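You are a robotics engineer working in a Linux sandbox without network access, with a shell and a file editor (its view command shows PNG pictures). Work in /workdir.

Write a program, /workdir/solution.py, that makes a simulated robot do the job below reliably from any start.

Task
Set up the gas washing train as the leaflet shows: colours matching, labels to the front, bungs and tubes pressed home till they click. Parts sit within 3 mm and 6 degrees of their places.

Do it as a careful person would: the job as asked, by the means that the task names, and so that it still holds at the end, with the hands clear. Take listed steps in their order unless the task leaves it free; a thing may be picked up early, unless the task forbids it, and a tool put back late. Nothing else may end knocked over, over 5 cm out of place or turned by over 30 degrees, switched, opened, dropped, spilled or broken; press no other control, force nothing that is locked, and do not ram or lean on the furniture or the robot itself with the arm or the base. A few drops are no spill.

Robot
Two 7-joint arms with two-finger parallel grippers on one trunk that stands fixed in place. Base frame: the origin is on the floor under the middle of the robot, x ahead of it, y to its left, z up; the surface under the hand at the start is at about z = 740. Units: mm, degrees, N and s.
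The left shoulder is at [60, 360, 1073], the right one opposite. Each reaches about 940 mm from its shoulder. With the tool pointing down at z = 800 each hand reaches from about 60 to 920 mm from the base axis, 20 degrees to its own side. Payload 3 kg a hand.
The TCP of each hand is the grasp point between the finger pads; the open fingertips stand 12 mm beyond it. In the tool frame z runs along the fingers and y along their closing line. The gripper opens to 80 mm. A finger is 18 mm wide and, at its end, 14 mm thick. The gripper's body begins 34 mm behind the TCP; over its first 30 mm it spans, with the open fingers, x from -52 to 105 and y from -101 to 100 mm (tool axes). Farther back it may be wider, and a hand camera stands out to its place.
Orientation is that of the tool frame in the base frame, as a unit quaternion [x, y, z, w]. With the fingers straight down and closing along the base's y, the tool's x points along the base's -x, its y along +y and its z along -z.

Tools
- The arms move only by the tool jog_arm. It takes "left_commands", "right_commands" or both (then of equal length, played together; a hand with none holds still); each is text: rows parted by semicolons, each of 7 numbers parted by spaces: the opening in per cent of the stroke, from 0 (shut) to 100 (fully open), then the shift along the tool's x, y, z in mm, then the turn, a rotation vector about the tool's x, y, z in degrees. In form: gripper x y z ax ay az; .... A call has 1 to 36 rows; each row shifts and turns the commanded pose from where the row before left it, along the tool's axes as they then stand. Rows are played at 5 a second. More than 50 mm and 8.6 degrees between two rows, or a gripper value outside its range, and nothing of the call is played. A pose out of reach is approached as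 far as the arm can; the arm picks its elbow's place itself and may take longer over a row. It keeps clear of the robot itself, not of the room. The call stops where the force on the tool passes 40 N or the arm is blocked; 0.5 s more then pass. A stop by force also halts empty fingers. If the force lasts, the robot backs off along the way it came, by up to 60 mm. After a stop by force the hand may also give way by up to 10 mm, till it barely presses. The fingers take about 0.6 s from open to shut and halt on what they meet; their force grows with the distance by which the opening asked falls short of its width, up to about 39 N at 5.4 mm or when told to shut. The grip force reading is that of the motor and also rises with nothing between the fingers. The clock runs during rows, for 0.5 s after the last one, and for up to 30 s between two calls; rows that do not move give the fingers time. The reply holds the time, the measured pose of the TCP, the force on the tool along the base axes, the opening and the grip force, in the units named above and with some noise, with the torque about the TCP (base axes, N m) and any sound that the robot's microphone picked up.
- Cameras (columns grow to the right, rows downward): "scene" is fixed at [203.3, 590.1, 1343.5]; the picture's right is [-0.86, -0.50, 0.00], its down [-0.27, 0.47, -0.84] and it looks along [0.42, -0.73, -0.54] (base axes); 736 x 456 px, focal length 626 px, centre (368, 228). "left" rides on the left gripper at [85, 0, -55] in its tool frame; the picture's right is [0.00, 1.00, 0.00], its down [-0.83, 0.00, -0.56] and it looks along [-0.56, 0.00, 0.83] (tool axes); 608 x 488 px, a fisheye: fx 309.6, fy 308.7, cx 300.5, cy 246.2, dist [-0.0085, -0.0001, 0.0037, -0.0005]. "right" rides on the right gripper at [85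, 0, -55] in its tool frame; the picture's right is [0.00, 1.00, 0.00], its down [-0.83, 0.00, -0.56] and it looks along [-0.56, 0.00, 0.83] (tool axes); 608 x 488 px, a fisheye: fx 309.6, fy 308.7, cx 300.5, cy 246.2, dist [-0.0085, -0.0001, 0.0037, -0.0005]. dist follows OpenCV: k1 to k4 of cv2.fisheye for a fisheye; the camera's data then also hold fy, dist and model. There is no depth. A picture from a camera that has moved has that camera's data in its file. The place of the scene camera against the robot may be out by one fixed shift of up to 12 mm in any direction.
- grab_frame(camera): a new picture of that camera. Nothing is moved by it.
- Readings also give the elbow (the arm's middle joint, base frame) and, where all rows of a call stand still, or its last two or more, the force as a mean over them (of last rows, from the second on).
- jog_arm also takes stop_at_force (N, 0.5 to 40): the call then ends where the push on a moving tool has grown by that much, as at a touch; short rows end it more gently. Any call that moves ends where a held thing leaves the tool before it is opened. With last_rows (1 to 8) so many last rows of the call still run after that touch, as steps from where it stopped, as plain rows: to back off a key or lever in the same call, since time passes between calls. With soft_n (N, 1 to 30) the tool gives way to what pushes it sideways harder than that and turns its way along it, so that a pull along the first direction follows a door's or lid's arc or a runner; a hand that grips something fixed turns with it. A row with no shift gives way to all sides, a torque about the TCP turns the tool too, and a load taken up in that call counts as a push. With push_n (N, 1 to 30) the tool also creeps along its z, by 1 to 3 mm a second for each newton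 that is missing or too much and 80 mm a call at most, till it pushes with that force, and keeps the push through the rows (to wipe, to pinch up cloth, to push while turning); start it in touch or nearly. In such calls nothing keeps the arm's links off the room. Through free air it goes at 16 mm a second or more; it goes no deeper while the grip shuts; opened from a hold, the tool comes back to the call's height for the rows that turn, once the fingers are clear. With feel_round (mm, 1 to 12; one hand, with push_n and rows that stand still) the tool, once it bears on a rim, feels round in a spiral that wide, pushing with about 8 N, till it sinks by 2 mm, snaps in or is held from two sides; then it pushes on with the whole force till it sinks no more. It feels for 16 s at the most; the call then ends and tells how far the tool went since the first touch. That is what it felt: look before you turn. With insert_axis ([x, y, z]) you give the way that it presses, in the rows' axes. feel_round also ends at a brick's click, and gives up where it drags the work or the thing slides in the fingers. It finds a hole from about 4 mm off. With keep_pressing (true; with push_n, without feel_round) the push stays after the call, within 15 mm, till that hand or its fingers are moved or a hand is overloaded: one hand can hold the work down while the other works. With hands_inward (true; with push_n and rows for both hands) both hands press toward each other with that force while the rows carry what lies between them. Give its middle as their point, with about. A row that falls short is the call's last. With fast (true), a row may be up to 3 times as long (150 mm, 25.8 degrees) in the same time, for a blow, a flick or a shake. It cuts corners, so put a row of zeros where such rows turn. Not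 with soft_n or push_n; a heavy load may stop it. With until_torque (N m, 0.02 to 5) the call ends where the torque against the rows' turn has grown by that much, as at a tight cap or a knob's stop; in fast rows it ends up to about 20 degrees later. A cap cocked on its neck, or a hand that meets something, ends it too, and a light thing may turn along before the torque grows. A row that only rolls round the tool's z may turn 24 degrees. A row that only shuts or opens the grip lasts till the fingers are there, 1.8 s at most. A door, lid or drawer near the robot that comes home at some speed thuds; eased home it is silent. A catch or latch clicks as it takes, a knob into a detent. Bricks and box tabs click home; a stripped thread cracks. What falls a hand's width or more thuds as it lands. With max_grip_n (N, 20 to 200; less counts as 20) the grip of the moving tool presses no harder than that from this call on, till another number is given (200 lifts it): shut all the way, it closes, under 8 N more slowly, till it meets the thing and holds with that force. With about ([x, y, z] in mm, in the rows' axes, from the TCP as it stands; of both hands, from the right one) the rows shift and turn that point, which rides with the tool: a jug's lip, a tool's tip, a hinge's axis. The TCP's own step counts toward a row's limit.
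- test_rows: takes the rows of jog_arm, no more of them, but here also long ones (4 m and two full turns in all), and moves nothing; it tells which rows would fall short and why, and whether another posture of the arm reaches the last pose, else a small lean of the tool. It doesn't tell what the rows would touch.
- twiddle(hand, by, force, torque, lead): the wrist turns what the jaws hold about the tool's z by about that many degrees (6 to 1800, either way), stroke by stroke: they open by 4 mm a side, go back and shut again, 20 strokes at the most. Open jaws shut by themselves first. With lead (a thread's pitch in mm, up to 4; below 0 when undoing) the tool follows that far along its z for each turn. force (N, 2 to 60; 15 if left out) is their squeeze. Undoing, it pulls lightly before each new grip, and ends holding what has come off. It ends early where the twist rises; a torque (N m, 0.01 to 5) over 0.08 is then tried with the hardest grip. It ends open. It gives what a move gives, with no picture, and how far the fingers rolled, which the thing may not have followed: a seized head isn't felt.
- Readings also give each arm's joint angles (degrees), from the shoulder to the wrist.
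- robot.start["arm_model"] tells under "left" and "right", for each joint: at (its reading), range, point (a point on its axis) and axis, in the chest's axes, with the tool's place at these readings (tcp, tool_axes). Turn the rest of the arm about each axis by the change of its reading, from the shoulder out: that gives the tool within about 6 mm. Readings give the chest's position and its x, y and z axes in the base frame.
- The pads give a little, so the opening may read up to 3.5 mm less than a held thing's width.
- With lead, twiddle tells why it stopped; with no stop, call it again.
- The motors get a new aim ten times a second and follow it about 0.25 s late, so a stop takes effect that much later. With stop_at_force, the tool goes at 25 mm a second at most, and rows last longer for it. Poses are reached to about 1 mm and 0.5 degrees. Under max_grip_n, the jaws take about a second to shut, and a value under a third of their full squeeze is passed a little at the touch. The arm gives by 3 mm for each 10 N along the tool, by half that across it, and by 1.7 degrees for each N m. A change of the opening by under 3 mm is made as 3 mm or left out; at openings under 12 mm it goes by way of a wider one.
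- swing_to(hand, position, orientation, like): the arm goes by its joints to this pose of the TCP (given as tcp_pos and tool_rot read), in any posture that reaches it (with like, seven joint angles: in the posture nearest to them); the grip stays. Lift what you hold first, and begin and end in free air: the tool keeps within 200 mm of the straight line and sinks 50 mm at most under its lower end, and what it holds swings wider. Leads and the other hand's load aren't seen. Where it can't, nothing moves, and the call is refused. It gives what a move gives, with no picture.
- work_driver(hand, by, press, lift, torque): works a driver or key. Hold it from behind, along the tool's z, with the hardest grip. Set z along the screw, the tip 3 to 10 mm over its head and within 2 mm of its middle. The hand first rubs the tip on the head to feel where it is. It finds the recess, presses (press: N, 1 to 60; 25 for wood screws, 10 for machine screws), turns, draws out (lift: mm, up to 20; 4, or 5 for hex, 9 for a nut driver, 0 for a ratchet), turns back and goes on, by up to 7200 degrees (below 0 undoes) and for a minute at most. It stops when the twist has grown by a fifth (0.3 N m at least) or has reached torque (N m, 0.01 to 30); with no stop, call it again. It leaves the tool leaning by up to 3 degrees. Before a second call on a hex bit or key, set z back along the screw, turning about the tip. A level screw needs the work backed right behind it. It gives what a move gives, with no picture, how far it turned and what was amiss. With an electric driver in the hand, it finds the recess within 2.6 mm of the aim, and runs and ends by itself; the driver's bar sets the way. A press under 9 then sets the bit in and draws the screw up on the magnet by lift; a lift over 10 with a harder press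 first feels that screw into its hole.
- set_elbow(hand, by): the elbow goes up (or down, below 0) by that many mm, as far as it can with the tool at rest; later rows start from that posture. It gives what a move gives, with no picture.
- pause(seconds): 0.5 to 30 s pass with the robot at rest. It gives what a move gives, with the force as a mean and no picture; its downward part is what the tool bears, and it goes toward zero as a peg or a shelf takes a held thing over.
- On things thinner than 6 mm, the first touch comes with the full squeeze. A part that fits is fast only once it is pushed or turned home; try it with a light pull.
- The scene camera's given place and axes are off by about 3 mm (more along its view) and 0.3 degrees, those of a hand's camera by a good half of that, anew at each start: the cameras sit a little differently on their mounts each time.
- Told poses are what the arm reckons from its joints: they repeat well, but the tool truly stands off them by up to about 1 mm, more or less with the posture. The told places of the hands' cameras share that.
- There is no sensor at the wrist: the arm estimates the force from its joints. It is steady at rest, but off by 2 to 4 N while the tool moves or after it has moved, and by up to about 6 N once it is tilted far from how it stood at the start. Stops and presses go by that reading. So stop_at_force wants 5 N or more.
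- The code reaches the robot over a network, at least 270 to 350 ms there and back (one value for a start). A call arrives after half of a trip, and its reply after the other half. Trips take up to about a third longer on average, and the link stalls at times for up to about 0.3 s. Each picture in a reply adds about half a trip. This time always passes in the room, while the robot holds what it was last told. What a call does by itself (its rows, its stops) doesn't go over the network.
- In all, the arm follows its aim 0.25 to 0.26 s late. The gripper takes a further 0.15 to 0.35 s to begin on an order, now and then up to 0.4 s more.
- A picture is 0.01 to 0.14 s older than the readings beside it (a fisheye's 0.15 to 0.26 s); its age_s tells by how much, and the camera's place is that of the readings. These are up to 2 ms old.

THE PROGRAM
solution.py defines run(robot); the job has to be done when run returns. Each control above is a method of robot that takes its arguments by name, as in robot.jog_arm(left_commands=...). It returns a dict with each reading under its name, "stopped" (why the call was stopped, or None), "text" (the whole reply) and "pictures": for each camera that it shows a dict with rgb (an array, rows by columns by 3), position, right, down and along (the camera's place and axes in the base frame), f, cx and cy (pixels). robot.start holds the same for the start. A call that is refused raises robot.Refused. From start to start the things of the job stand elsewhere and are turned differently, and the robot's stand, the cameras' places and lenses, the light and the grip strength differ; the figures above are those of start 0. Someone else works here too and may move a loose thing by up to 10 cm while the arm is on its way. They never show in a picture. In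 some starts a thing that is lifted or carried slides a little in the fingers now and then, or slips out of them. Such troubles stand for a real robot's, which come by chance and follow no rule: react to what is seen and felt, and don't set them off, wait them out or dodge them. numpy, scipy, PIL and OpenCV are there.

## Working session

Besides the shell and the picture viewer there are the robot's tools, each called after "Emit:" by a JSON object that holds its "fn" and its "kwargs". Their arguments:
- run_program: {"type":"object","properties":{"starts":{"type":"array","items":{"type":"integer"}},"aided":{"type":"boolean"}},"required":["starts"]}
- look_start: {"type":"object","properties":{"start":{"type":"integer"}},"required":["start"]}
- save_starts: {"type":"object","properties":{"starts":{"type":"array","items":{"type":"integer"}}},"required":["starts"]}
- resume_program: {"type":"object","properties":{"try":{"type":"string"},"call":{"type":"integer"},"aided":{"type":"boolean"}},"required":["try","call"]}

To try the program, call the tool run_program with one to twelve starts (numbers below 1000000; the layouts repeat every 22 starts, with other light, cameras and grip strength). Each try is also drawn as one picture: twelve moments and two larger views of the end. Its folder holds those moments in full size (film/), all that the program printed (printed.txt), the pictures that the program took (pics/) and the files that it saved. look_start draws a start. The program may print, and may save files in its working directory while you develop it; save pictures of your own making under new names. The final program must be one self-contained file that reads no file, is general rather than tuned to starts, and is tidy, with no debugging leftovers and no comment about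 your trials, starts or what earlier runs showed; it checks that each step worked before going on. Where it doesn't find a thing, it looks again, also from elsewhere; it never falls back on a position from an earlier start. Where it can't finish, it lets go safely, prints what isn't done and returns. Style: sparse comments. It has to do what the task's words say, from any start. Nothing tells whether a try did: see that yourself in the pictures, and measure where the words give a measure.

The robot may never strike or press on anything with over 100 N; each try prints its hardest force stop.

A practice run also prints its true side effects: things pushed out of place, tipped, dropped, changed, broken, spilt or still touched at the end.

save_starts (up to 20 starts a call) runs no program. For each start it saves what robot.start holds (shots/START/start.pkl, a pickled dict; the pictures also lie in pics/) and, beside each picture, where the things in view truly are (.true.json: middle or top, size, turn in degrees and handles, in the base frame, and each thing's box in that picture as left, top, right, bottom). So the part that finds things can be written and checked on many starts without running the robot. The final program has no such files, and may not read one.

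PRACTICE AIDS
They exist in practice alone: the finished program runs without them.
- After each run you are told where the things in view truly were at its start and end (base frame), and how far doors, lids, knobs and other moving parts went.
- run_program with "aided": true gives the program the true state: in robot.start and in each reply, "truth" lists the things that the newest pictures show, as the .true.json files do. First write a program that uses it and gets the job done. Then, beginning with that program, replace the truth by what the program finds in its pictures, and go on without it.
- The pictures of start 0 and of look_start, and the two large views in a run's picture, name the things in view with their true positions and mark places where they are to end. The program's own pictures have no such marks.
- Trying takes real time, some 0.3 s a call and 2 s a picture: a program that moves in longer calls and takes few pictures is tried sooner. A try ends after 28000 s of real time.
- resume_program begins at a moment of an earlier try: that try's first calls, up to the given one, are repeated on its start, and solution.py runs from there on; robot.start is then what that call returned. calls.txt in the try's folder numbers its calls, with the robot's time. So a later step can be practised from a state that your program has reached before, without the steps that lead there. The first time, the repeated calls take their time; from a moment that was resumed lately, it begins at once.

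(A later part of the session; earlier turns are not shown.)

Emit:
{"fn": "run_program", "kwargs": {"starts": [176,177,178,179,180,181,182,183]}}

```text
start 176: the program ran to its end; ended at 894 s after 466 calls; force stops 0; side effects: none; picture: runs/036_start176/film.png
truly, at the start (base frame, mm): generator bottle middle [520.0, -145.0, 782.0], turned -72.0 degrees; wash bottle middle [611.0, 217.0, 782.0], turned -13.0 degrees; trap bottle middle [497.0, -13.0, 782.0], turned -168.0 degrees; red bung middle [769.0, 159.0, 753.0], turned -75.0 degrees; blue bung middle [623.0, -328.0, 753.0], turned -177.0 degrees; yellow bung middle [741.0, -180.0, 753.0], turned -166.0 degrees; blue link tube middle [823.0, 4.0, 805.0], turned -92.0 degrees; yellow link tube middle [817.0, -165.0, 805.0], turned -92.0 degrees; thistle funnel middle [610.0, 106.0, 751.0], turned -161.0 degrees; drying tube middle [825.0, 84.0, 848.0], turned -92.0 degrees; sodium ball middle [649.0, 400.0, 763.0], turned -90.0 degrees; chloride ball middle [711.0, 400.0, 772.0], turned -90.0 degrees; chloride ball middle [649.0, 460.0, 772.0], turned -90.0 degrees
truly, at the end (base frame, mm): generator bottle middle [634.0, 51.0, 788.0], turned -90.0 degrees; wash bottle middle [635.0, -39.0, 788.0], turned -90.0 degrees; trap bottle middle [636.0, -129.0, 788.0], turned -90.0 degrees; red bung middle [634.0, 51.0, 831.0], turned -90.0 degrees; blue bung middle [635.0, -39.0, 831.0], turned -90.0 degrees; yellow bung middle [636.0, -129.0, 831.0], turned -90.0 degrees; blue link tube middle [635.0, 0.0, 823.0], turned -89.0 degrees; yellow link tube middle [636.0, -90.0, 823.0], turned -90.0 degrees; thistle funnel middle [634.0, 51.0, 844.0], turned 12.0 degrees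; drying tube middle [636.0, -140.0, 866.0], turned -120.0 degrees; sodium ball middle [649.0, 400.0, 763.0], turned -90.0 degrees; chloride ball middle [649.0, 460.0, 772.0], turned -90.0 degrees; chloride ball middle [711.0, 400.0, 772.0], turned -90.0 degrees; sodium ball middle [649.0, 520.0, 763.0], turned -90.0 degrees; peg board middle [680.0, 460.0, 751.0], turned -90.0 degrees; sodium ball middle [711.0, 460.0, 763.0], turned -90.0 degrees
the fingers missed the red bung: looking again.

start 177: the program ran to its end; ended at 873 s after 434 calls; force stops 0; side effects: none; picture: runs/036_start177/film.png
truly, at the start (base frame, mm): generator bottle middle [867.0, -29.0, 782.0], turned 123.0 degrees; wash bottle middle [566.0, 236.0, 782.0], turned -50.0 degrees; trap bottle middle [544.0, 57.0, 782.0], turned -120.0 degrees; red bung middle [577.0, 152.0, 753.0], turned -57.0 degrees; blue bung middle [597.0, -188.0, 753.0], turned 21.0 degrees; yellow bung middle [707.0, -135.0, 753.0], turned -150.0 degrees; blue link tube middle [785.0, 75.0, 805.0], turned -90.0 degrees; yellow link tube middle [785.0, -94.0, 805.0], turned -90.0 degrees; thistle funnel middle [728.0, 61.0, 749.0], turned -9.0 degrees; drying tube middle [785.0, 155.0, 848.0], turned -90.0 degrees; sodium ball middle [649.0, 450.0, 763.0], turned -90.0 degrees; chloride ball middle [711.0, 450.0, 772.0], turned -90.0 degrees; tubing rack middle [785.0, 10.0, 783.0], turned -90.0 degrees; chloride ball middle [649.0, 510.0, 772.0], turned -90.0 degrees; thumb nut middle [810.0, 446.0, 755.0], turned 90.0 degrees; sodium ball middle [711.0, 510.0, 763.0], turned -90.0 degrees
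truly, at the end (base frame, mm): generator bottle middle [635.0, 101.0, 788.0], turned -90.0 degrees; wash bottle middle [636.0, 11.0, 788.0], turned -90.0 degrees; trap bottle middle [636.0, -79.0, 788.0], turned -90.0 degrees; red bung middle [635.0, 101.0, 831.0], turned -90.0 degrees; blue bung middle [636.0, 11.0, 831.0], turned -90.0 degrees; yellow bung middle [636.0, -79.0, 831.0], turned -91.0 degrees; blue link tube middle [635.0, 50.0, 823.0], turned -90.0 degrees; yellow link tube middle [636.0, -40.0, 823.0], turned -90.0 degrees; thistle funnel middle [635.0, 101.0, 844.0], turned -31.0 degrees; drying tube middle [636.0, -90.0, 866.0], turned 150.0 degrees; sodium ball middle [649.0, 450.0, 763.0], turned -90.0 degrees; chloride ball middle [649.0, 510.0, 772.0], turned -90.0 degrees; chloride ball middle [711.0, 450.0, 772.0], turned -90.0 degrees

start 178: the program ran to its end; ended at 1254 s after 623 calls; force stops 0; side effects: none; picture: runs/036_start178/film.png
truly, at the start (base frame, mm): generator bottle middle [631.0, -322.0, 782.0], turned -86.0 degrees; wash bottle middle [591.0, 189.0, 782.0], turned 116.0 degrees; trap bottle middle [486.0, 261.0, 782.0], turned 113.0 degrees; red bung middle [758.0, 283.0, 753.0], turned -32.0 degrees; blue bung middle [820.0, -175.0, 753.0], turned 6.0 degrees; yellow bung middle [658.0, -168.0, 753.0], turned 157.0 degrees; blue link tube middle [873.0, 128.0, 805.0], turned -82.0 degrees; yellow link tube middle [895.0, -40.0, 805.0], turned -82.0 degrees; thistle funnel middle [642.0, 12.0, 766.0], turned -42.0 degrees; drying tube middle [862.0, 208.0, 848.0], turned -82.0 degrees; sodium ball middle [699.0, 500.0, 763.0], turned -90.0 degrees; chloride ball middle [761.0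, 500.0, 772.0], turned -90.0 degrees; chloride ball middle [699.0, 560.0, 772.0], turned -90.0 degrees; peg board middle [730.0, 560.0, 751.0], turned -90.0 degrees; sodium ball middle [761.0, 560.0, 763.0], turned -90.0 degrees
truly, at the end (base frame, mm): generator bottle middle [686.0, 150.0, 788.0], turned -90.0 degrees; wash bottle middle [685.0, 60.0, 788.0], turned -91.0 degrees; trap bottle middle [686.0, -30.0, 788.0], turned -90.0 degrees; red bung middle [686.0, 150.0, 831.0], turned -91.0 degrees; blue bung middle [685.0, 60.0, 831.0], turned -90.0 degrees; yellow bung middle [686.0, -30.0, 831.0], turned -90.0 degrees; blue link tube middle [685.0, 100.0, 823.0], turned -91.0 degrees; yellow link tube middle [685.0, 10.0, 823.0], turned -89.0 degrees; thistle funnel middle [686.0, 150.0, 844.0], turned -74.0 degrees; drying tube middle [686.0, -41.0, 866.0], turned -120.0 degrees
the red bung slipped out: looking again.
the red bung slid in the fingers: looking again.

start 179: the program ran to its end; ended at 769 s after 387 calls; force stops 0; side effects: none; picture: runs/036_start179/film.png
truly, at the start (base frame, mm): generator bottle middle [802.0, -155.0, 782.0], turned -66.0 degrees; wash bottle middle [709.0, 351.0, 782.0], turned -75.0 degrees; trap bottle middle [510.0, 96.0, 782.0], turned -46.0 degrees; red bung middle [664.0, 267.0, 753.0], turned -64.0 degrees; blue bung middle [601.0, -263.0, 753.0], turned 68.0 degrees; yellow bung middle [642.0, -152.0, 753.0], turned -58.0 degrees; blue link tube middle [807.0, 197.0, 805.0], turned -88.0 degrees; yellow link tube middle [814.0, 28.0, 805.0], turned -88.0 degrees; thistle funnel middle [563.0, -64.0, 749.0], turned 0.0 degrees; drying tube middle [803.0, 277.0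, 848.0], turned -88.0 degrees; tubing rack middle [810.0, 133.0, 783.0], turned -88.0 degrees; leaflet middle [967.0, 87.0, 873.0], turned -91.0 degrees; sodium ball middle [649.0, 500.0, 763.0], turned -90.0 degrees; chloride ball middle [711.0, 500.0, 772.0], turned -90.0 degrees
truly, at the end (base frame, mm): generator bottle middle [635.0, 151.0, 788.0], turned -90.0 degrees; wash bottle middle [636.0, 61.0, 788.0], turned -90.0 degrees; trap bottle middle [636.0, -29.0, 788.0], turned -90.0 degrees; red bung middle [635.0, 151.0, 831.0], turned -90.0 degrees; blue bung middle [636.0, 61.0, 831.0], turned -89.0 degrees; yellow bung middle [636.0, -29.0, 831.0], turned -90.0 degrees; blue link tube middle [635.0, 100.0, 823.0], turned -90.0 degrees; yellow link tube middle [636.0, 10.0, 823.0], turned -90.0 degrees; thistle funnel middle [635.0, 151.0, 844.0], turned -76.0 degrees; drying tube middle [636.0, -40.0, 866.0], turned -121.0 degrees; sodium ball middle [649.0, 500.0, 763.0], turned -90.0 degrees; chloride ball middle [649.0, 560.0, 772.0], turned -90.0 degrees

start 180: the program ran to its end; ended at 993 s after 480 calls; force stops 0; side effects: none; picture: runs/036_start180/film.png
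truly, at the start (base frame, mm): generator bottle middle [476.0, 31.0, 782.0], turned 80.0 degrees; wash bottle middle [659.0, 314.0, 782.0], turned 18.0 degrees; trap bottle middle [677.0, 97.0, 782.0], turned 28.0 degrees; red bung middle [671.0, 218.0, 753.0], turned -105.0 degrees; blue bung middle [617.0, -273.0, 753.0], turned -132.0 degrees; yellow bung middle [537.0, -158.0, 753.0], turned -146.0 degrees; blue link tube middle [787.0, 61.0, 805.0], turned -94.0 degrees; yellow link tube middle [774.0, -107.0, 805.0], turned -94.0 degrees; thistle funnel middle [696.0, -88.0, 749.0], turned -8.0 degrees; drying tube middle [792.0, 142.0, 848.0], turned -94.0 degrees; sodium ball middle [599.0, 450.0, 763.0], turned -90.0 degrees; chloride ball middle [661.0, 450.0, 772.0], turned -90.0 degrees; chloride ball middle [599.0, 510.0, 772.0], turned -90.0 degrees; tubing rack middle [782.0, -3.0, 783.0], turned -94.0 degrees; sodium ball middle [661.0, 510.0, 763.0], turned -90.0 degrees; peg board middle [630.0, 510.0, 751.0], turned -90.0 degrees
truly, at the end (base frame, mm): generator bottle middle [585.0, 101.0, 788.0], turned -90.0 degrees; wash bottle middle [586.0, 11.0, 788.0], turned -90.0 degrees; trap bottle middle [586.0, -80.0, 788.0], turned -90.0 degrees; red bung middle [585.0, 101.0, 831.0], turned -91.0 degrees; blue bung middle [586.0, 11.0, 831.0], turned -89.0 degrees; yellow bung middle [586.0, -79.0, 831.0], turned -90.0 degrees; blue link tube middle [585.0, 50.0, 823.0], turned -89.0 degrees; yellow link tube middle [586.0, -40.0, 823.0], turned -90.0 degrees; thistle funnel middle [585.0, 101.0, 844.0], turned -15.0 degrees; drying tube middle [585.0, -90.0, 866.0], turned -150.0 degrees; sodium ball middle [599.0, 450.0, 763.0], turned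 -90.0 degrees; chloride ball middle [599.0, 510.0, 772.0], turned -90.0 degrees; chloride ball middle [661.0, 450.0, 772.0], turned -90.0 degrees; peg board middle [630.0, 510.0, 751.0], turned -90.0 degrees; sodium ball middle [599.0, 570.0, 763.0], turned -90.0 degrees; sodium ball middle [661.0, 510.0, 763.0], turned -90.0 degrees
the yellow bottle isn't where it was: looking again.

start 181: the program ran to its end; ended at 850 s after 439 calls; force stops 0; side effects: none; picture: runs/036_start181/film.png
truly, at the start (base frame, mm): generator bottle middle [846.0, -272.0, 782.0], turned 155.0 degrees; wash bottle middle [541.0, 144.0, 782.0], turned -171.0 degrees; trap bottle middle [594.0, -69.0, 782.0], turned -14.0 degrees; red bung middle [646.0, 201.0, 753.0], turned -142.0 degrees; blue bung middle [609.0, -254.0, 753.0], turned -169.0 degrees; yellow bung middle [765.0, -147.0, 753.0], turned 60.0 degrees; blue link tube middle [868.0, 92.0, 805.0], turned -79.0 degrees; yellow link tube middle [901.0, -74.0, 805.0], turned -79.0 degrees; thistle funnel middle [732.0, 151.0, 749.0], turned 38.0 degrees; drying tube middle [852.0, 171.0, 848.0], turned -79.0 degrees; sodium ball middle [699.0, 450.0, 763.0], turned -90.0 degrees; chloride ball middle [761.0, 450.0, 772.0], turned -90.0 degrees
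truly, at the end (base frame, mm): generator bottle middle [685.0, 100.0, 788.0], turned -89.0 degrees; wash bottle middle [685.0, 10.0, 788.0], turned -89.0 degrees; trap bottle middle [686.0, -80.0, 788.0], turned -90.0 degrees; red bung middle [685.0, 100.0, 831.0], turned -90.0 degrees; blue bung middle [685.0, 10.0, 831.0], turned -89.0 degrees; yellow bung middle [686.0, -80.0, 831.0], turned -90.0 degrees; blue link tube middle [685.0, 50.0, 823.0], turned -90.0 degrees; yellow link tube middle [686.0, -40.0, 823.0], turned -90.0 degrees; thistle funnel middle [685.0, 100.0, 844.0], turned 31.0 degrees; drying tube middle [686.0, -91.0, 866.0], turned -120.0 degrees; sodium ball middle [699.0, 450.0, 763.0], turned -90.0 degrees; chloride ball middle [699.0, 510.0, 772.0], turned -90.0 degrees

start 182: the program ran to its end; ended at 843 s after 426 calls; force stops 0; side effects: none; picture: runs/036_start182/film.png
truly, at the start (base frame, mm): generator bottle middle [521.0, -24.0, 782.0], turned -44.0 degrees; wash bottle middle [813.0, 269.0, 782.0], turned 31.0 degrees; trap bottle middle [583.0, 320.0, 782.0], turned -3.0 degrees; red bung middle [677.0, 242.0, 753.0], turned -38.0 degrees; blue bung middle [586.0, -264.0, 753.0], turned 65.0 degrees; yellow bung middle [596.0, -138.0, 753.0], turned -112.0 degrees; blue link tube middle [845.0, 105.0, 805.0], turned -101.0 degrees; yellow link tube middle [814.0, -61.0, 805.0], turned -101.0 degrees; thistle funnel middle [690.0, 142.0, 764.0], turned 32.0 degrees; drying tube middle [860.0, 184.0, 848.0], turned -101.0 degrees; tubing rack middle [833.0, 42.0, 783.0], turned -101.0 degrees; sodium ball middle [649.0, 500.0, 763.0], turned -90.0 degrees
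truly, at the end (base frame, mm): generator bottle middle [636.0, 150.0, 788.0], turned -90.0 degrees; wash bottle middle [636.0, 60.0, 788.0], turned -90.0 degrees; trap bottle middle [635.0, -30.0, 788.0], turned -91.0 degrees; red bung middle [636.0, 150.0, 831.0], turned -90.0 degrees; blue bung middle [636.0, 60.0, 831.0], turned -91.0 degrees; yellow bung middle [635.0, -30.0, 831.0], turned -90.0 degrees; blue link tube middle [636.0, 100.0, 823.0], turned -90.0 degrees; yellow link tube middle [636.0, 10.0, 823.0], turned -90.0 degrees; thistle funnel middle [636.0, 150.0, 844.0], turned -104.0 degrees; drying tube middle [635.0, -41.0, 866.0], turned 60.0 degrees; sodium ball middle [649.0, 500.0, 763.0], turned -90.0 degrees; chloride ball middle [649.0, 560.0, 772.0], turned -90.0 degrees

start 183: the program ran to its end; ended at 931 s after 470 calls; force stops 0; side effects: none; picture: runs/036_start183/film.png
truly, at the start (base frame, mm): generator bottle middle [540.0, -425.0, 782.0], turned 148.0 degrees; wash bottle middle [770.0, 235.0, 782.0], turned -173.0 degrees; trap bottle middle [633.0, 323.0, 782.0], turned 151.0 degrees; red bung middle [562.0, 219.0, 753.0], turned 72.0 degrees; blue bung middle [609.0, -273.0, 753.0], turned 40.0 degrees; yellow bung middle [515.0, -148.0, 753.0], turned 35.0 degrees; blue link tube middle [735.0, 75.0, 805.0], turned -90.0 degrees; yellow link tube middle [735.0, -94.0, 805.0], turned -90.0 degrees; thistle funnel middle [744.0, -238.0, 749.0], turned 168.0 degrees; drying tube middle [735.0, 155.0, 848.0], turned -90.0 degrees; tubing rack middle [735.0, 10.0, 783.0], turned -90.0 degrees; sodium ball middle [599.0, 450.0, 763.0], turned -90.0 degrees; chloride ball middle [661.0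, 450.0, 772.0], turned -90.0 degrees; chloride ball middle [599.0, 510.0, 772.0], turned -90.0 degrees; sodium ball middle [661.0, 510.0, 763.0], turned -90.0 degrees; peg board middle [630.0, 510.0, 751.0], turned -90.0 degrees
truly, at the end (base frame, mm): generator bottle middle [585.0, 101.0, 788.0], turned -90.0 degrees; wash bottle middle [586.0, 11.0, 788.0], turned -90.0 degrees; trap bottle middle [586.0, -80.0, 788.0], turned -90.0 degrees; red bung middle [585.0, 101.0, 831.0], turned -90.0 degrees; blue bung middle [586.0, 11.0, 831.0], turned -89.0 degrees; yellow bung middle [586.0, -80.0, 831.0], turned -90.0 degrees; blue link tube middle [585.0, 50.0, 823.0], turned -89.0 degrees; yellow link tube middle [586.0, -40.0, 823.0], turned -90.0 degrees; thistle funnel middle [585.0, 101.0, 844.0], turned -14.0 degrees; drying tube middle [586.0, -91.0, 866.0], turned -150.0 degrees; sodium ball middle [599.0, 450.0, 763.0], turned -90.0 degrees; chloride ball middle [599.0, 510.0, 772.0], turned -90.0 degrees; chloride ball middle [661.0, 450.0, 772.0], turned -90.0 degrees; peg board middle [630.0, 510.0, 751.0], turned -90.0 degrees; sodium ball middle [599.0, 570.0, 763.0], turned -90.0 degrees; sodium ball middle [661.0, 510.0, 763.0], turned -90.0 degrees
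the red bottle slid in the fingers: looking again.
```

View /workdir/runs/036_start178/film.png

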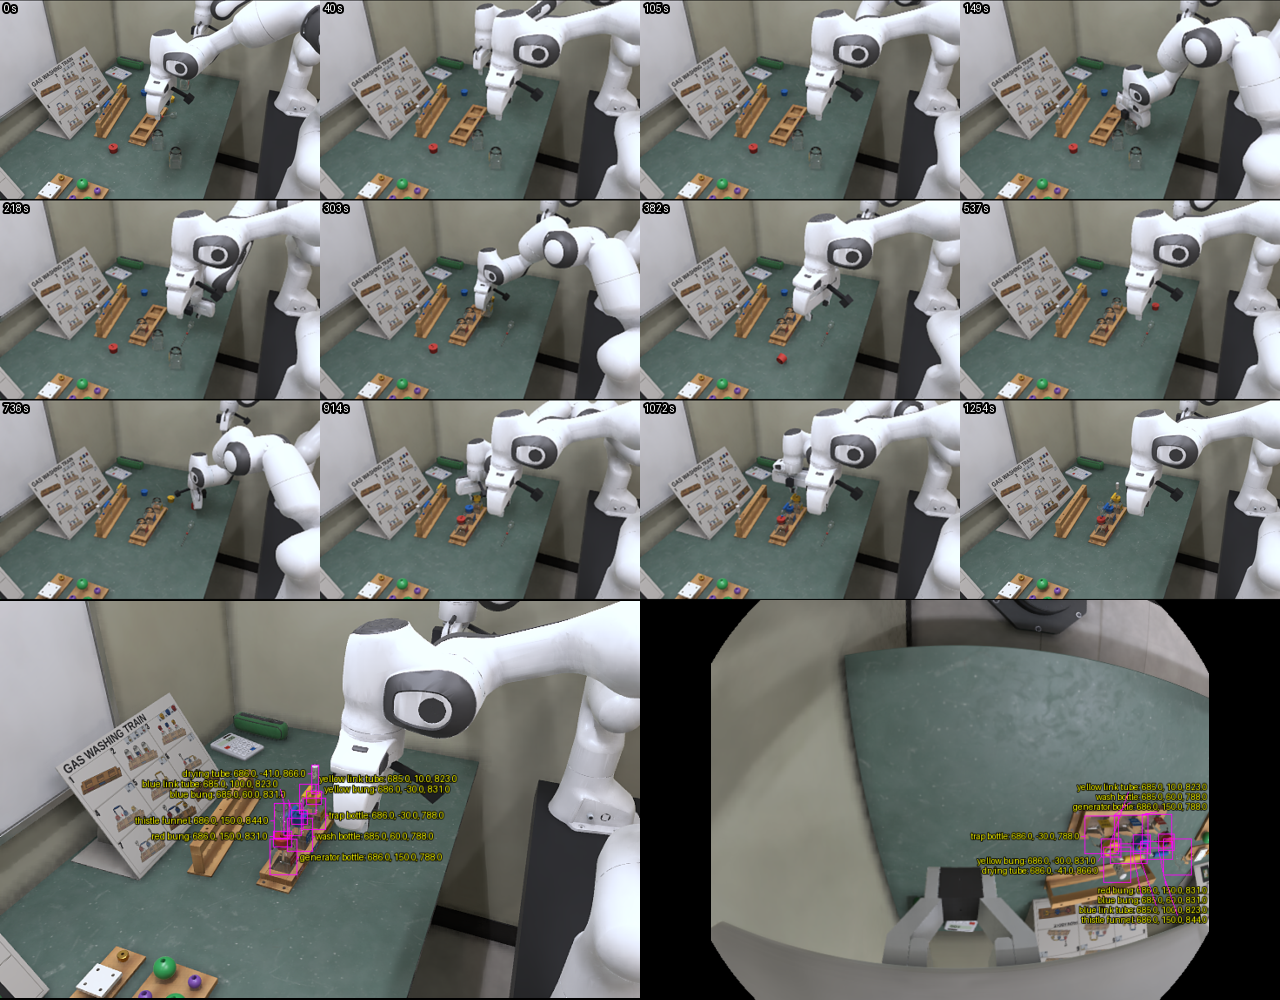

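```bash
cd /workdir; md5sum solution.py; cp solution.py dev/final_036.py; for d in runs/036_*; do echo $d; cat $d/printed.txt; done; ls runs/036_start178; head -5 runs/036_start178/calls.txt
```

```text
5bb7f205bf5c0a562f1dc79106d31406  solution.py
runs/036_start176
the fingers missed the red bung: looking again.
runs/036_start177
runs/036_start178
the red bung slipped out: looking again.
the red bung slid in the fingers: looking again.
runs/036_start179
runs/036_start180
the yellow bottle isn't where it was: looking again.
runs/036_start181
runs/036_start182
runs/036_start183
the red bottle slid in the fingers: looking again.
calls.txt
film
film.png
pics
printed.txt
solution.py
1 1.5 s jog_arm
2 3.0 s jog_arm
3 4.4 s jog_arm
4 4.8 s grab_frame
5 7.8 s jog_arm
```

Emit:
{"fn": "run_program", "kwargs": {"starts": [184,185,186,187,188,189,190,191]}}

```text
start 184: the program ran to its end; ended at 980 s after 477 calls; force stops 0; side effects: none; picture: runs/037_start184/film.png
truly, at the start (base frame, mm): generator bottle middle [820.0, 4.0, 782.0], turned 136.0 degrees; wash bottle middle [824.0, 278.0, 782.0], turned 148.0 degrees; trap bottle middle [436.0, 230.0, 782.0], turned 70.0 degrees; red bung middle [633.0, 181.0, 753.0], turned 100.0 degrees; blue bung middle [570.0, -187.0, 753.0], turned 25.0 degrees; yellow bung middle [686.0, -206.0, 753.0], turned -150.0 degrees; blue link tube middle [735.0, 75.0, 805.0], turned -90.0 degrees; yellow link tube middle [735.0, -94.0, 805.0], turned -90.0 degrees; thistle funnel middle [661.0, -37.0, 749.0], turned -8.0 degrees; drying tube middle [735.0, 155.0, 848.0], turned -90.0 degrees; sodium ball middle [599.0, 450.0, 763.0], turned -90.0 degrees; chloride ball middle [661.0, 450.0, 772.0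], turned -90.0 degrees; chloride ball middle [599.0, 510.0, 772.0], turned -90.0 degrees; tubing rack middle [735.0, 10.0, 783.0], turned -90.0 degrees; sodium ball middle [661.0, 510.0, 763.0], turned -90.0 degrees; peg board middle [630.0, 510.0, 751.0], turned -90.0 degrees
truly, at the end (base frame, mm): generator bottle middle [585.0, 101.0, 788.0], turned -90.0 degrees; wash bottle middle [585.0, 11.0, 788.0], turned -90.0 degrees; trap bottle middle [586.0, -79.0, 788.0], turned -90.0 degrees; red bung middle [585.0, 101.0, 831.0], turned -90.0 degrees; blue bung middle [585.0, 11.0, 831.0], turned -89.0 degrees; yellow bung middle [586.0, -79.0, 831.0], turned -90.0 degrees; blue link tube middle [585.0, 50.0, 823.0], turned -89.0 degrees; yellow link tube middle [586.0, -40.0, 823.0], turned -90.0 degrees; thistle funnel middle [585.0, 101.0, 844.0], turned -15.0 degrees; drying tube middle [586.0, -90.0, 866.0], turned 150.0 degrees; sodium ball middle [599.0, 450.0, 763.0], turned -90.0 degrees; chloride ball middle [599.0, 510.0, 772.0], turned -90.0 degrees; chloride ball middle [661.0, 450.0, 772.0], turned -90.0 degrees; peg board middle [630.0, 510.0, 751.0], turned -90.0 degrees; sodium ball middle [599.0, 570.0, 763.0], turned -90.0 degrees; sodium ball middle [661.0, 510.0, 763.0], turned -90.0 degrees
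the red bottle isn't where it was: looking again.

start 185: the program ran to its end; ended at 1351 s after 657 calls; force stops 0; side effects: none; picture: runs/037_start185/film.png
truly, at the start (base frame, mm): generator bottle middle [764.0, -318.0, 782.0], turned -149.0 degrees; wash bottle middle [561.0, 413.0, 782.0], turned 54.0 degrees; trap bottle middle [609.0, 179.0, 782.0], turned 17.0 degrees; red bung middle [774.0, 229.0, 753.0], turned -104.0 degrees; blue bung middle [631.0, -265.0, 753.0], turned -168.0 degrees; yellow bung middle [718.0, -122.0, 753.0], turned 85.0 degrees; blue link tube middle [885.0, 165.0, 805.0], turned -95.0 degrees; yellow link tube middle [869.0, -3.0, 805.0], turned -95.0 degrees; thistle funnel middle [778.0, 100.0, 749.0], turned -13.0 degrees; drying tube middle [893.0, 245.0, 848.0], turned -95.0 degrees
truly, at the end (base frame, mm): generator bottle middle [685.0, 151.0, 788.0], turned -90.0 degrees; wash bottle middle [686.0, 60.0, 788.0], turned -90.0 degrees; trap bottle middle [686.0, -30.0, 788.0], turned -90.0 degrees; red bung middle [685.0, 151.0, 831.0], turned -90.0 degrees; blue bung middle [686.0, 60.0, 831.0], turned -92.0 degrees; yellow bung middle [686.0, -30.0, 831.0], turned -90.0 degrees; blue link tube middle [685.0, 100.0, 823.0], turned -90.0 degrees; yellow link tube middle [685.0, 10.0, 823.0], turned -90.0 degrees; thistle funnel middle [685.0, 151.0, 844.0], turned 79.0 degrees; drying tube middle [686.0, -41.0, 866.0], turned -149.0 degrees
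the yellow bottle slipped out: looking again.
the blue bung isn't where it was: looking again.
the yellow bung slipped out: looking again.

start 186: the program ran to its end; ended at 876 s after 439 calls; force stops 0; side effects: none; picture: runs/037_start186/film.png
truly, at the start (base frame, mm): generator bottle middle [762.0, -320.0, 782.0], turned 74.0 degrees; wash bottle middle [737.0, 243.0, 782.0], turned -130.0 degrees; trap bottle middle [649.0, 301.0, 782.0], turned -71.0 degrees; red bung middle [632.0, 208.0, 753.0], turned -40.0 degrees; blue bung middle [601.0, -287.0, 753.0], turned -38.0 degrees; yellow bung middle [567.0, -190.0, 753.0], turned -78.0 degrees; blue link tube middle [786.0, 34.0, 805.0], turned -99.0 degrees; yellow link tube middle [761.0, -133.0, 805.0], turned -99.0 degrees; thistle funnel middle [660.0, -39.0, 749.0], turned 158.0 degrees; drying tube middle [798.0, 114.0, 848.0], turned -99.0 degrees; tubing rack middle [776.0, -30.0, 783.0], turned -99.0 degrees; sodium ball middle [599.0, 450.0, 763.0], turned -90.0 degrees; chloride ball middle [661.0, 450.0, 772.0], turned -90.0 degrees; leaflet middle [956.0, 60.0, 873.0], turned -90.0 degrees
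truly, at the end (base frame, mm): generator bottle middle [586.0, 101.0, 788.0], turned -90.0 degrees; wash bottle middle [586.0, 11.0, 788.0], turned -90.0 degrees; trap bottle middle [586.0, -80.0, 788.0], turned -90.0 degrees; red bung middle [586.0, 101.0, 831.0], turned -91.0 degrees; blue bung middle [586.0, 11.0, 831.0], turned -89.0 degrees; yellow bung middle [586.0, -80.0, 831.0], turned -90.0 degrees; blue link tube middle [585.0, 50.0, 823.0], turned -90.0 degrees; yellow link tube middle [586.0, -40.0, 823.0], turned -90.0 degrees; thistle funnel middle [586.0, 101.0, 844.0], turned -28.0 degrees; drying tube middle [586.0, -91.0, 866.0], turned -120.0 degrees; sodium ball middle [599.0, 450.0, 763.0], turned -90.0 degrees; chloride ball middle [599.0, 510.0, 772.0], turned -90.0 degrees; chloride ball middle [661.0, 450.0, 772.0], turned -90.0 degrees; peg board middle [630.0, 510.0, 751.0], turned -90.0 degrees; sodium ball middle [599.0, 570.0, 763.0], turned -90.0 degrees; sodium ball middle [661.0, 510.0, 763.0], turned -90.0 degrees
the blue bottle isn't where it was: looking again.

start 187: the program ran to its end; ended at 850 s after 440 calls; force stops 0; side effects: none; picture: runs/037_start187/film.png
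truly, at the start (base frame, mm): generator bottle middle [480.0, -98.0, 782.0], turned 25.0 degrees; wash bottle middle [513.0, 38.0, 782.0], turned -140.0 degrees; trap bottle middle [667.0, -62.0, 782.0], turned 3.0 degrees; red bung middle [726.0, 231.0, 753.0], turned -75.0 degrees; blue bung middle [683.0, -242.0, 753.0], turned 46.0 degrees; yellow bung middle [593.0, -215.0, 753.0], turned -119.0 degrees; blue link tube middle [756.0, 59.0, 805.0], turned -89.0 degrees; yellow link tube middle [759.0, -109.0, 805.0], turned -89.0 degrees; thistle funnel middle [672.0, 110.0, 749.0], turned -42.0 degrees; drying tube middle [755.0, 140.0, 848.0], turned -89.0 degrees; sodium ball middle [599.0, 450.0, 763.0], turned -90.0 degrees; chloride ball middle [661.0, 450.0, 772.0], turned -90.0 degrees; chloride ball middle [599.0, 510.0, 772.0], turned -90.0 degrees; tubing rack middle [757.0, -5.0, 783.0], turned -89.0 degrees; sodium ball middle [661.0, 510.0, 763.0], turned -90.0 degrees; thumb nut middle [760.0, 446.0, 755.0], turned 90.0 degrees
truly, at the end (base frame, mm): generator bottle middle [585.0, 100.0, 788.0], turned -90.0 degrees; wash bottle middle [586.0, 10.0, 788.0], turned -90.0 degrees; trap bottle middle [585.0, -80.0, 788.0], turned -90.0 degrees; red bung middle [585.0, 100.0, 831.0], turned -90.0 degrees; blue bung middle [586.0, 10.0, 831.0], turned -89.0 degrees; yellow bung middle [585.0, -80.0, 831.0], turned -89.0 degrees; blue link tube middle [586.0, 50.0, 823.0], turned -90.0 degrees; yellow link tube middle [586.0, -41.0, 823.0], turned -91.0 degrees; thistle funnel middle [585.0, 100.0, 844.0], turned -44.0 degrees; drying tube middle [585.0, -91.0, 866.0], turned -105.0 degrees; sodium ball middle [599.0, 450.0, 763.0], turned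 -90.0 degrees; chloride ball middle [599.0, 510.0, 772.0], turned -90.0 degrees; chloride ball middle [661.0, 450.0, 772.0], turned -90.0 degrees; peg board middle [630.0, 510.0, 751.0], turned -90.0 degrees; sodium ball middle [599.0, 570.0, 763.0], turned -90.0 degrees; sodium ball middle [661.0, 510.0, 763.0], turned -90.0 degrees

start 188: the program ran to its end; ended at 988 s after 490 calls; force stops 0; side effects: none; picture: runs/037_start188/film.png
truly, at the start (base frame, mm): generator bottle middle [575.0, -290.0, 782.0], turned -107.0 degrees; wash bottle middle [438.0, 206.0, 782.0], turned 82.0 degrees; trap bottle middle [496.0, 32.0, 782.0], turned 52.0 degrees; red bung middle [626.0, 234.0, 753.0], turned -85.0 degrees; blue bung middle [730.0, -306.0, 753.0], turned 35.0 degrees; yellow bung middle [596.0, -203.0, 753.0], turned -156.0 degrees; blue link tube middle [768.0, 96.0, 805.0], turned -100.0 degrees; yellow link tube middle [737.0, -71.0, 805.0], turned -100.0 degrees; thistle funnel middle [724.0, 210.0, 749.0], turned -9.0 degrees; drying tube middle [782.0, 175.0, 848.0], turned -100.0 degrees; tubing rack middle [756.0, 32.0, 783.0], turned -100.0 degrees; sodium ball middle [599.0, 450.0, 763.0], turned -90.0 degrees; chloride ball middle [661.0, 450.0, 772.0], turned -90.0 degrees; chloride ball middle [599.0, 510.0, 772.0], turned -90.0 degrees; thumb nut middle [760.0, 446.0, 755.0], turned 90.0 degrees; sodium ball middle [661.0, 510.0, 763.0], turned -90.0 degrees
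truly, at the end (base frame, mm): generator bottle middle [585.0, 101.0, 788.0], turned -90.0 degrees; wash bottle middle [586.0, 11.0, 788.0], turned -90.0 degrees; trap bottle middle [586.0, -79.0, 788.0], turned -90.0 degrees; red bung middle [585.0, 101.0, 831.0], turned -91.0 degrees; blue bung middle [586.0, 11.0, 831.0], turned -90.0 degrees; yellow bung middle [586.0, -79.0, 831.0], turned -90.0 degrees; blue link tube middle [585.0, 50.0, 823.0], turned -90.0 degrees; yellow link tube middle [586.0, -40.0, 823.0], turned -90.0 degrees; thistle funnel middle [585.0, 101.0, 844.0], turned -40.0 degrees; drying tube middle [586.0, -90.0, 866.0], turned -150.0 degrees; sodium ball middle [599.0, 450.0, 763.0], turned -90.0 degrees; chloride ball middle [599.0, 510.0, 772.0], turned -90.0 degrees; chloride ball middle [661.0, 450.0, 772.0], turned -90.0 degrees; peg board middle [630.0, 510.0, 751.0], turned -90.0 degrees; sodium ball middle [599.0, 570.0, 763.0], turned -90.0 degrees; sodium ball middle [661.0, 510.0, 763.0], turned -90.0 degrees
the blue bottle slid in the fingers: looking again.

start 189: the program ran to its end; ended at 1225 s after 636 calls; force stops 0; side effects: none; picture: runs/037_start189/film.png
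truly, at the start (base frame, mm): generator bottle middle [463.0, -67.0, 782.0], turned 109.0 degrees; wash bottle middle [536.0, 329.0, 782.0], turned 116.0 degrees; trap bottle middle [481.0, 57.0, 782.0], turned 54.0 degrees; red bung middle [713.0, 299.0, 753.0], turned 97.0 degrees; blue bung middle [541.0, -187.0, 753.0], turned -42.0 degrees; yellow bung middle [620.0, -196.0, 753.0], turned -173.0 degrees; blue link tube middle [679.0, 129.0, 805.0], turned -95.0 degrees; yellow link tube middle [664.0, -39.0, 805.0], turned -95.0 degrees; thistle funnel middle [755.0, -155.0, 749.0], turned 157.0 degrees; drying tube middle [686.0, 210.0, 848.0], turned -95.0 degrees; tubing rack middle [673.0, 65.0, 783.0], turned -95.0 degrees; sodium ball middle [599.0, 500.0, 763.0], turned -90.0 degrees
truly, at the end (base frame, mm): generator bottle middle [585.0, 151.0, 788.0], turned -91.0 degrees; wash bottle middle [586.0, 61.0, 788.0], turned -90.0 degrees; trap bottle middle [586.0, -29.0, 788.0], turned -90.0 degrees; red bung middle [585.0, 151.0, 831.0], turned -90.0 degrees; blue bung middle [586.0, 61.0, 831.0], turned -90.0 degrees; yellow bung middle [586.0, -29.0, 831.0], turned -90.0 degrees; blue link tube middle [585.0, 100.0, 823.0], turned -90.0 degrees; yellow link tube middle [586.0, 10.0, 823.0], turned -90.0 degrees; thistle funnel middle [585.0, 151.0, 844.0], turned -29.0 degrees; drying tube middle [586.0, -40.0, 866.0], turned -90.0 degrees; sodium ball middle [599.0, 500.0, 763.0], turned -90.0 degrees; chloride ball middle [599.0, 560.0, 772.0], turned -90.0 degrees; chloride ball middle [661.0, 500.0, 772.0], turned -90.0 degrees
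the red bottle slipped out: looking again.
the red bung isn't where it was: looking again.

start 190: the program ran to its end; ended at 924 s after 470 calls; force stops 0; side effects: none; picture: runs/037_start190/film.png
truly, at the start (base frame, mm): generator bottle middle [496.0, -20.0, 782.0], turned 0.0 degrees; wash bottle middle [437.0, 231.0, 782.0], turned 91.0 degrees; trap bottle middle [466.0, 127.0, 782.0], turned -118.0 degrees; red bung middle [554.0, 289.0, 753.0], turned -62.0 degrees; blue bung middle [561.0, -275.0, 753.0], turned 61.0 degrees; yellow bung middle [552.0, -127.0, 753.0], turned -120.0 degrees; blue link tube middle [748.0, 156.0, 805.0], turned -90.0 degrees; yellow link tube middle [747.0, -13.0, 805.0], turned -90.0 degrees; thistle funnel middle [723.0, -185.0, 749.0], turned -5.0 degrees; drying tube middle [748.0, 236.0, 848.0], turned -90.0 degrees; tubing rack middle [747.0, 91.0, 783.0], turned -90.0 degrees; sodium ball middle [599.0, 500.0, 763.0], turned -90.0 degrees; chloride ball middle [661.0, 500.0, 772.0], turned -90.0 degrees; chloride ball middle [599.0, 560.0, 772.0], turned -90.0 degrees
truly, at the end (base frame, mm): generator bottle middle [585.0, 151.0, 788.0], turned -90.0 degrees; wash bottle middle [586.0, 61.0, 788.0], turned -90.0 degrees; trap bottle middle [585.0, -30.0, 788.0], turned -89.0 degrees; red bung middle [585.0, 151.0, 831.0], turned -91.0 degrees; blue bung middle [586.0, 61.0, 831.0], turned -90.0 degrees; yellow bung middle [585.0, -30.0, 831.0], turned -90.0 degrees; blue link tube middle [585.0, 100.0, 823.0], turned -89.0 degrees; yellow link tube middle [585.0, 10.0, 823.0], turned -90.0 degrees; thistle funnel middle [585.0, 151.0, 844.0], turned -60.0 degrees;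 drying tube middle [585.0, -41.0, 866.0], turned 150.0 degrees; sodium ball middle [599.0, 500.0, 763.0], turned -90.0 degrees; chloride ball middle [599.0, 560.0, 772.0], turned -90.0 degrees; chloride ball middle [661.0, 500.0, 772.0], turned -90.0 degrees
the blue bung isn't where it was: looking again.

start 191: the program ran to its end; ended at 1538 s after 662 calls; force stops 0; side effects: none; picture: runs/037_start191/film.png
truly, at the start (base frame, mm): generator bottle middle [399.0, -197.0, 782.0], turned -121.0 degrees; wash bottle middle [680.0, 332.0, 782.0], turned -162.0 degrees; trap bottle middle [740.0, 257.0, 782.0], turned 97.0 degrees; red bung middle [609.0, 258.0, 753.0], turned -65.0 degrees; blue bung middle [609.0, -247.0, 753.0], turned -68.0 degrees; yellow bung middle [526.0, -174.0, 753.0], turned 32.0 degrees; blue link tube middle [735.0, 75.0, 805.0], turned -90.0 degrees; yellow link tube middle [735.0, -94.0, 805.0], turned -90.0 degrees; thistle funnel middle [733.0, -268.0, 750.0], turned -29.0 degrees; drying tube middle [735.0, 155.0, 848.0], turned -90.0 degrees; tubing rack middle [735.0, 10.0, 783.0], turned -90.0 degrees; sodium ball middle [599.0, 450.0, 763.0], turned -90.0 degrees
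truly, at the end (base frame, mm): generator bottle middle [316.0, -178.0, 782.0], turned -118.0 degrees; wash bottle middle [586.0, 11.0, 788.0], turned -90.0 degrees; trap bottle middle [586.0, -79.0, 788.0], turned -90.0 degrees; red bung middle [609.0, 258.0, 753.0], turned -65.0 degrees; blue bung middle [586.0, 11.0, 831.0], turned -90.0 degrees; yellow bung middle [586.0, -79.0, 831.0], turned -89.0 degrees; blue link tube middle [735.0, 75.0, 805.0], turned -90.0 degrees; yellow link tube middle [586.0, -40.0, 823.0], turned -90.0 degrees; thistle funnel middle [731.0, -271.0, 750.0], turned -103.0 degrees; drying tube middle [586.0, -90.0, 866.0], turned 150.0 degrees; sodium ball middle [599.0, 450.0, 763.0], turned -90.0 degrees; chloride ball middle [599.0, 510.0, 772.0], turned -90.0 degrees; chloride ball middle [661.0, 450.0, 772.0], turned -90.0 degrees; peg board middle [630.0, 510.0, 751.0], turned -90.0 degrees; sodium ball middle [599.0, 570.0, 763.0], turned -90.0 degrees; sodium ball middle [661.0, 510.0, 763.0], turned -90.0 degrees
the red bottle isn't where it was: looking again.
the red bottle isn't where it was: looking again.
the arm fell short: looking again.
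the red bottle isn't where it was: looking again.
the red bottle isn't where it was: looking again.
the arm fell short: looking again.
the red bottle isn't where it was: looking again.
the red bottle isn't where it was: looking again.
The red bottle isn't in place.
The red bung isn't in place.
The blue link tube isn't in place.
The thistle funnel isn't in place.
```

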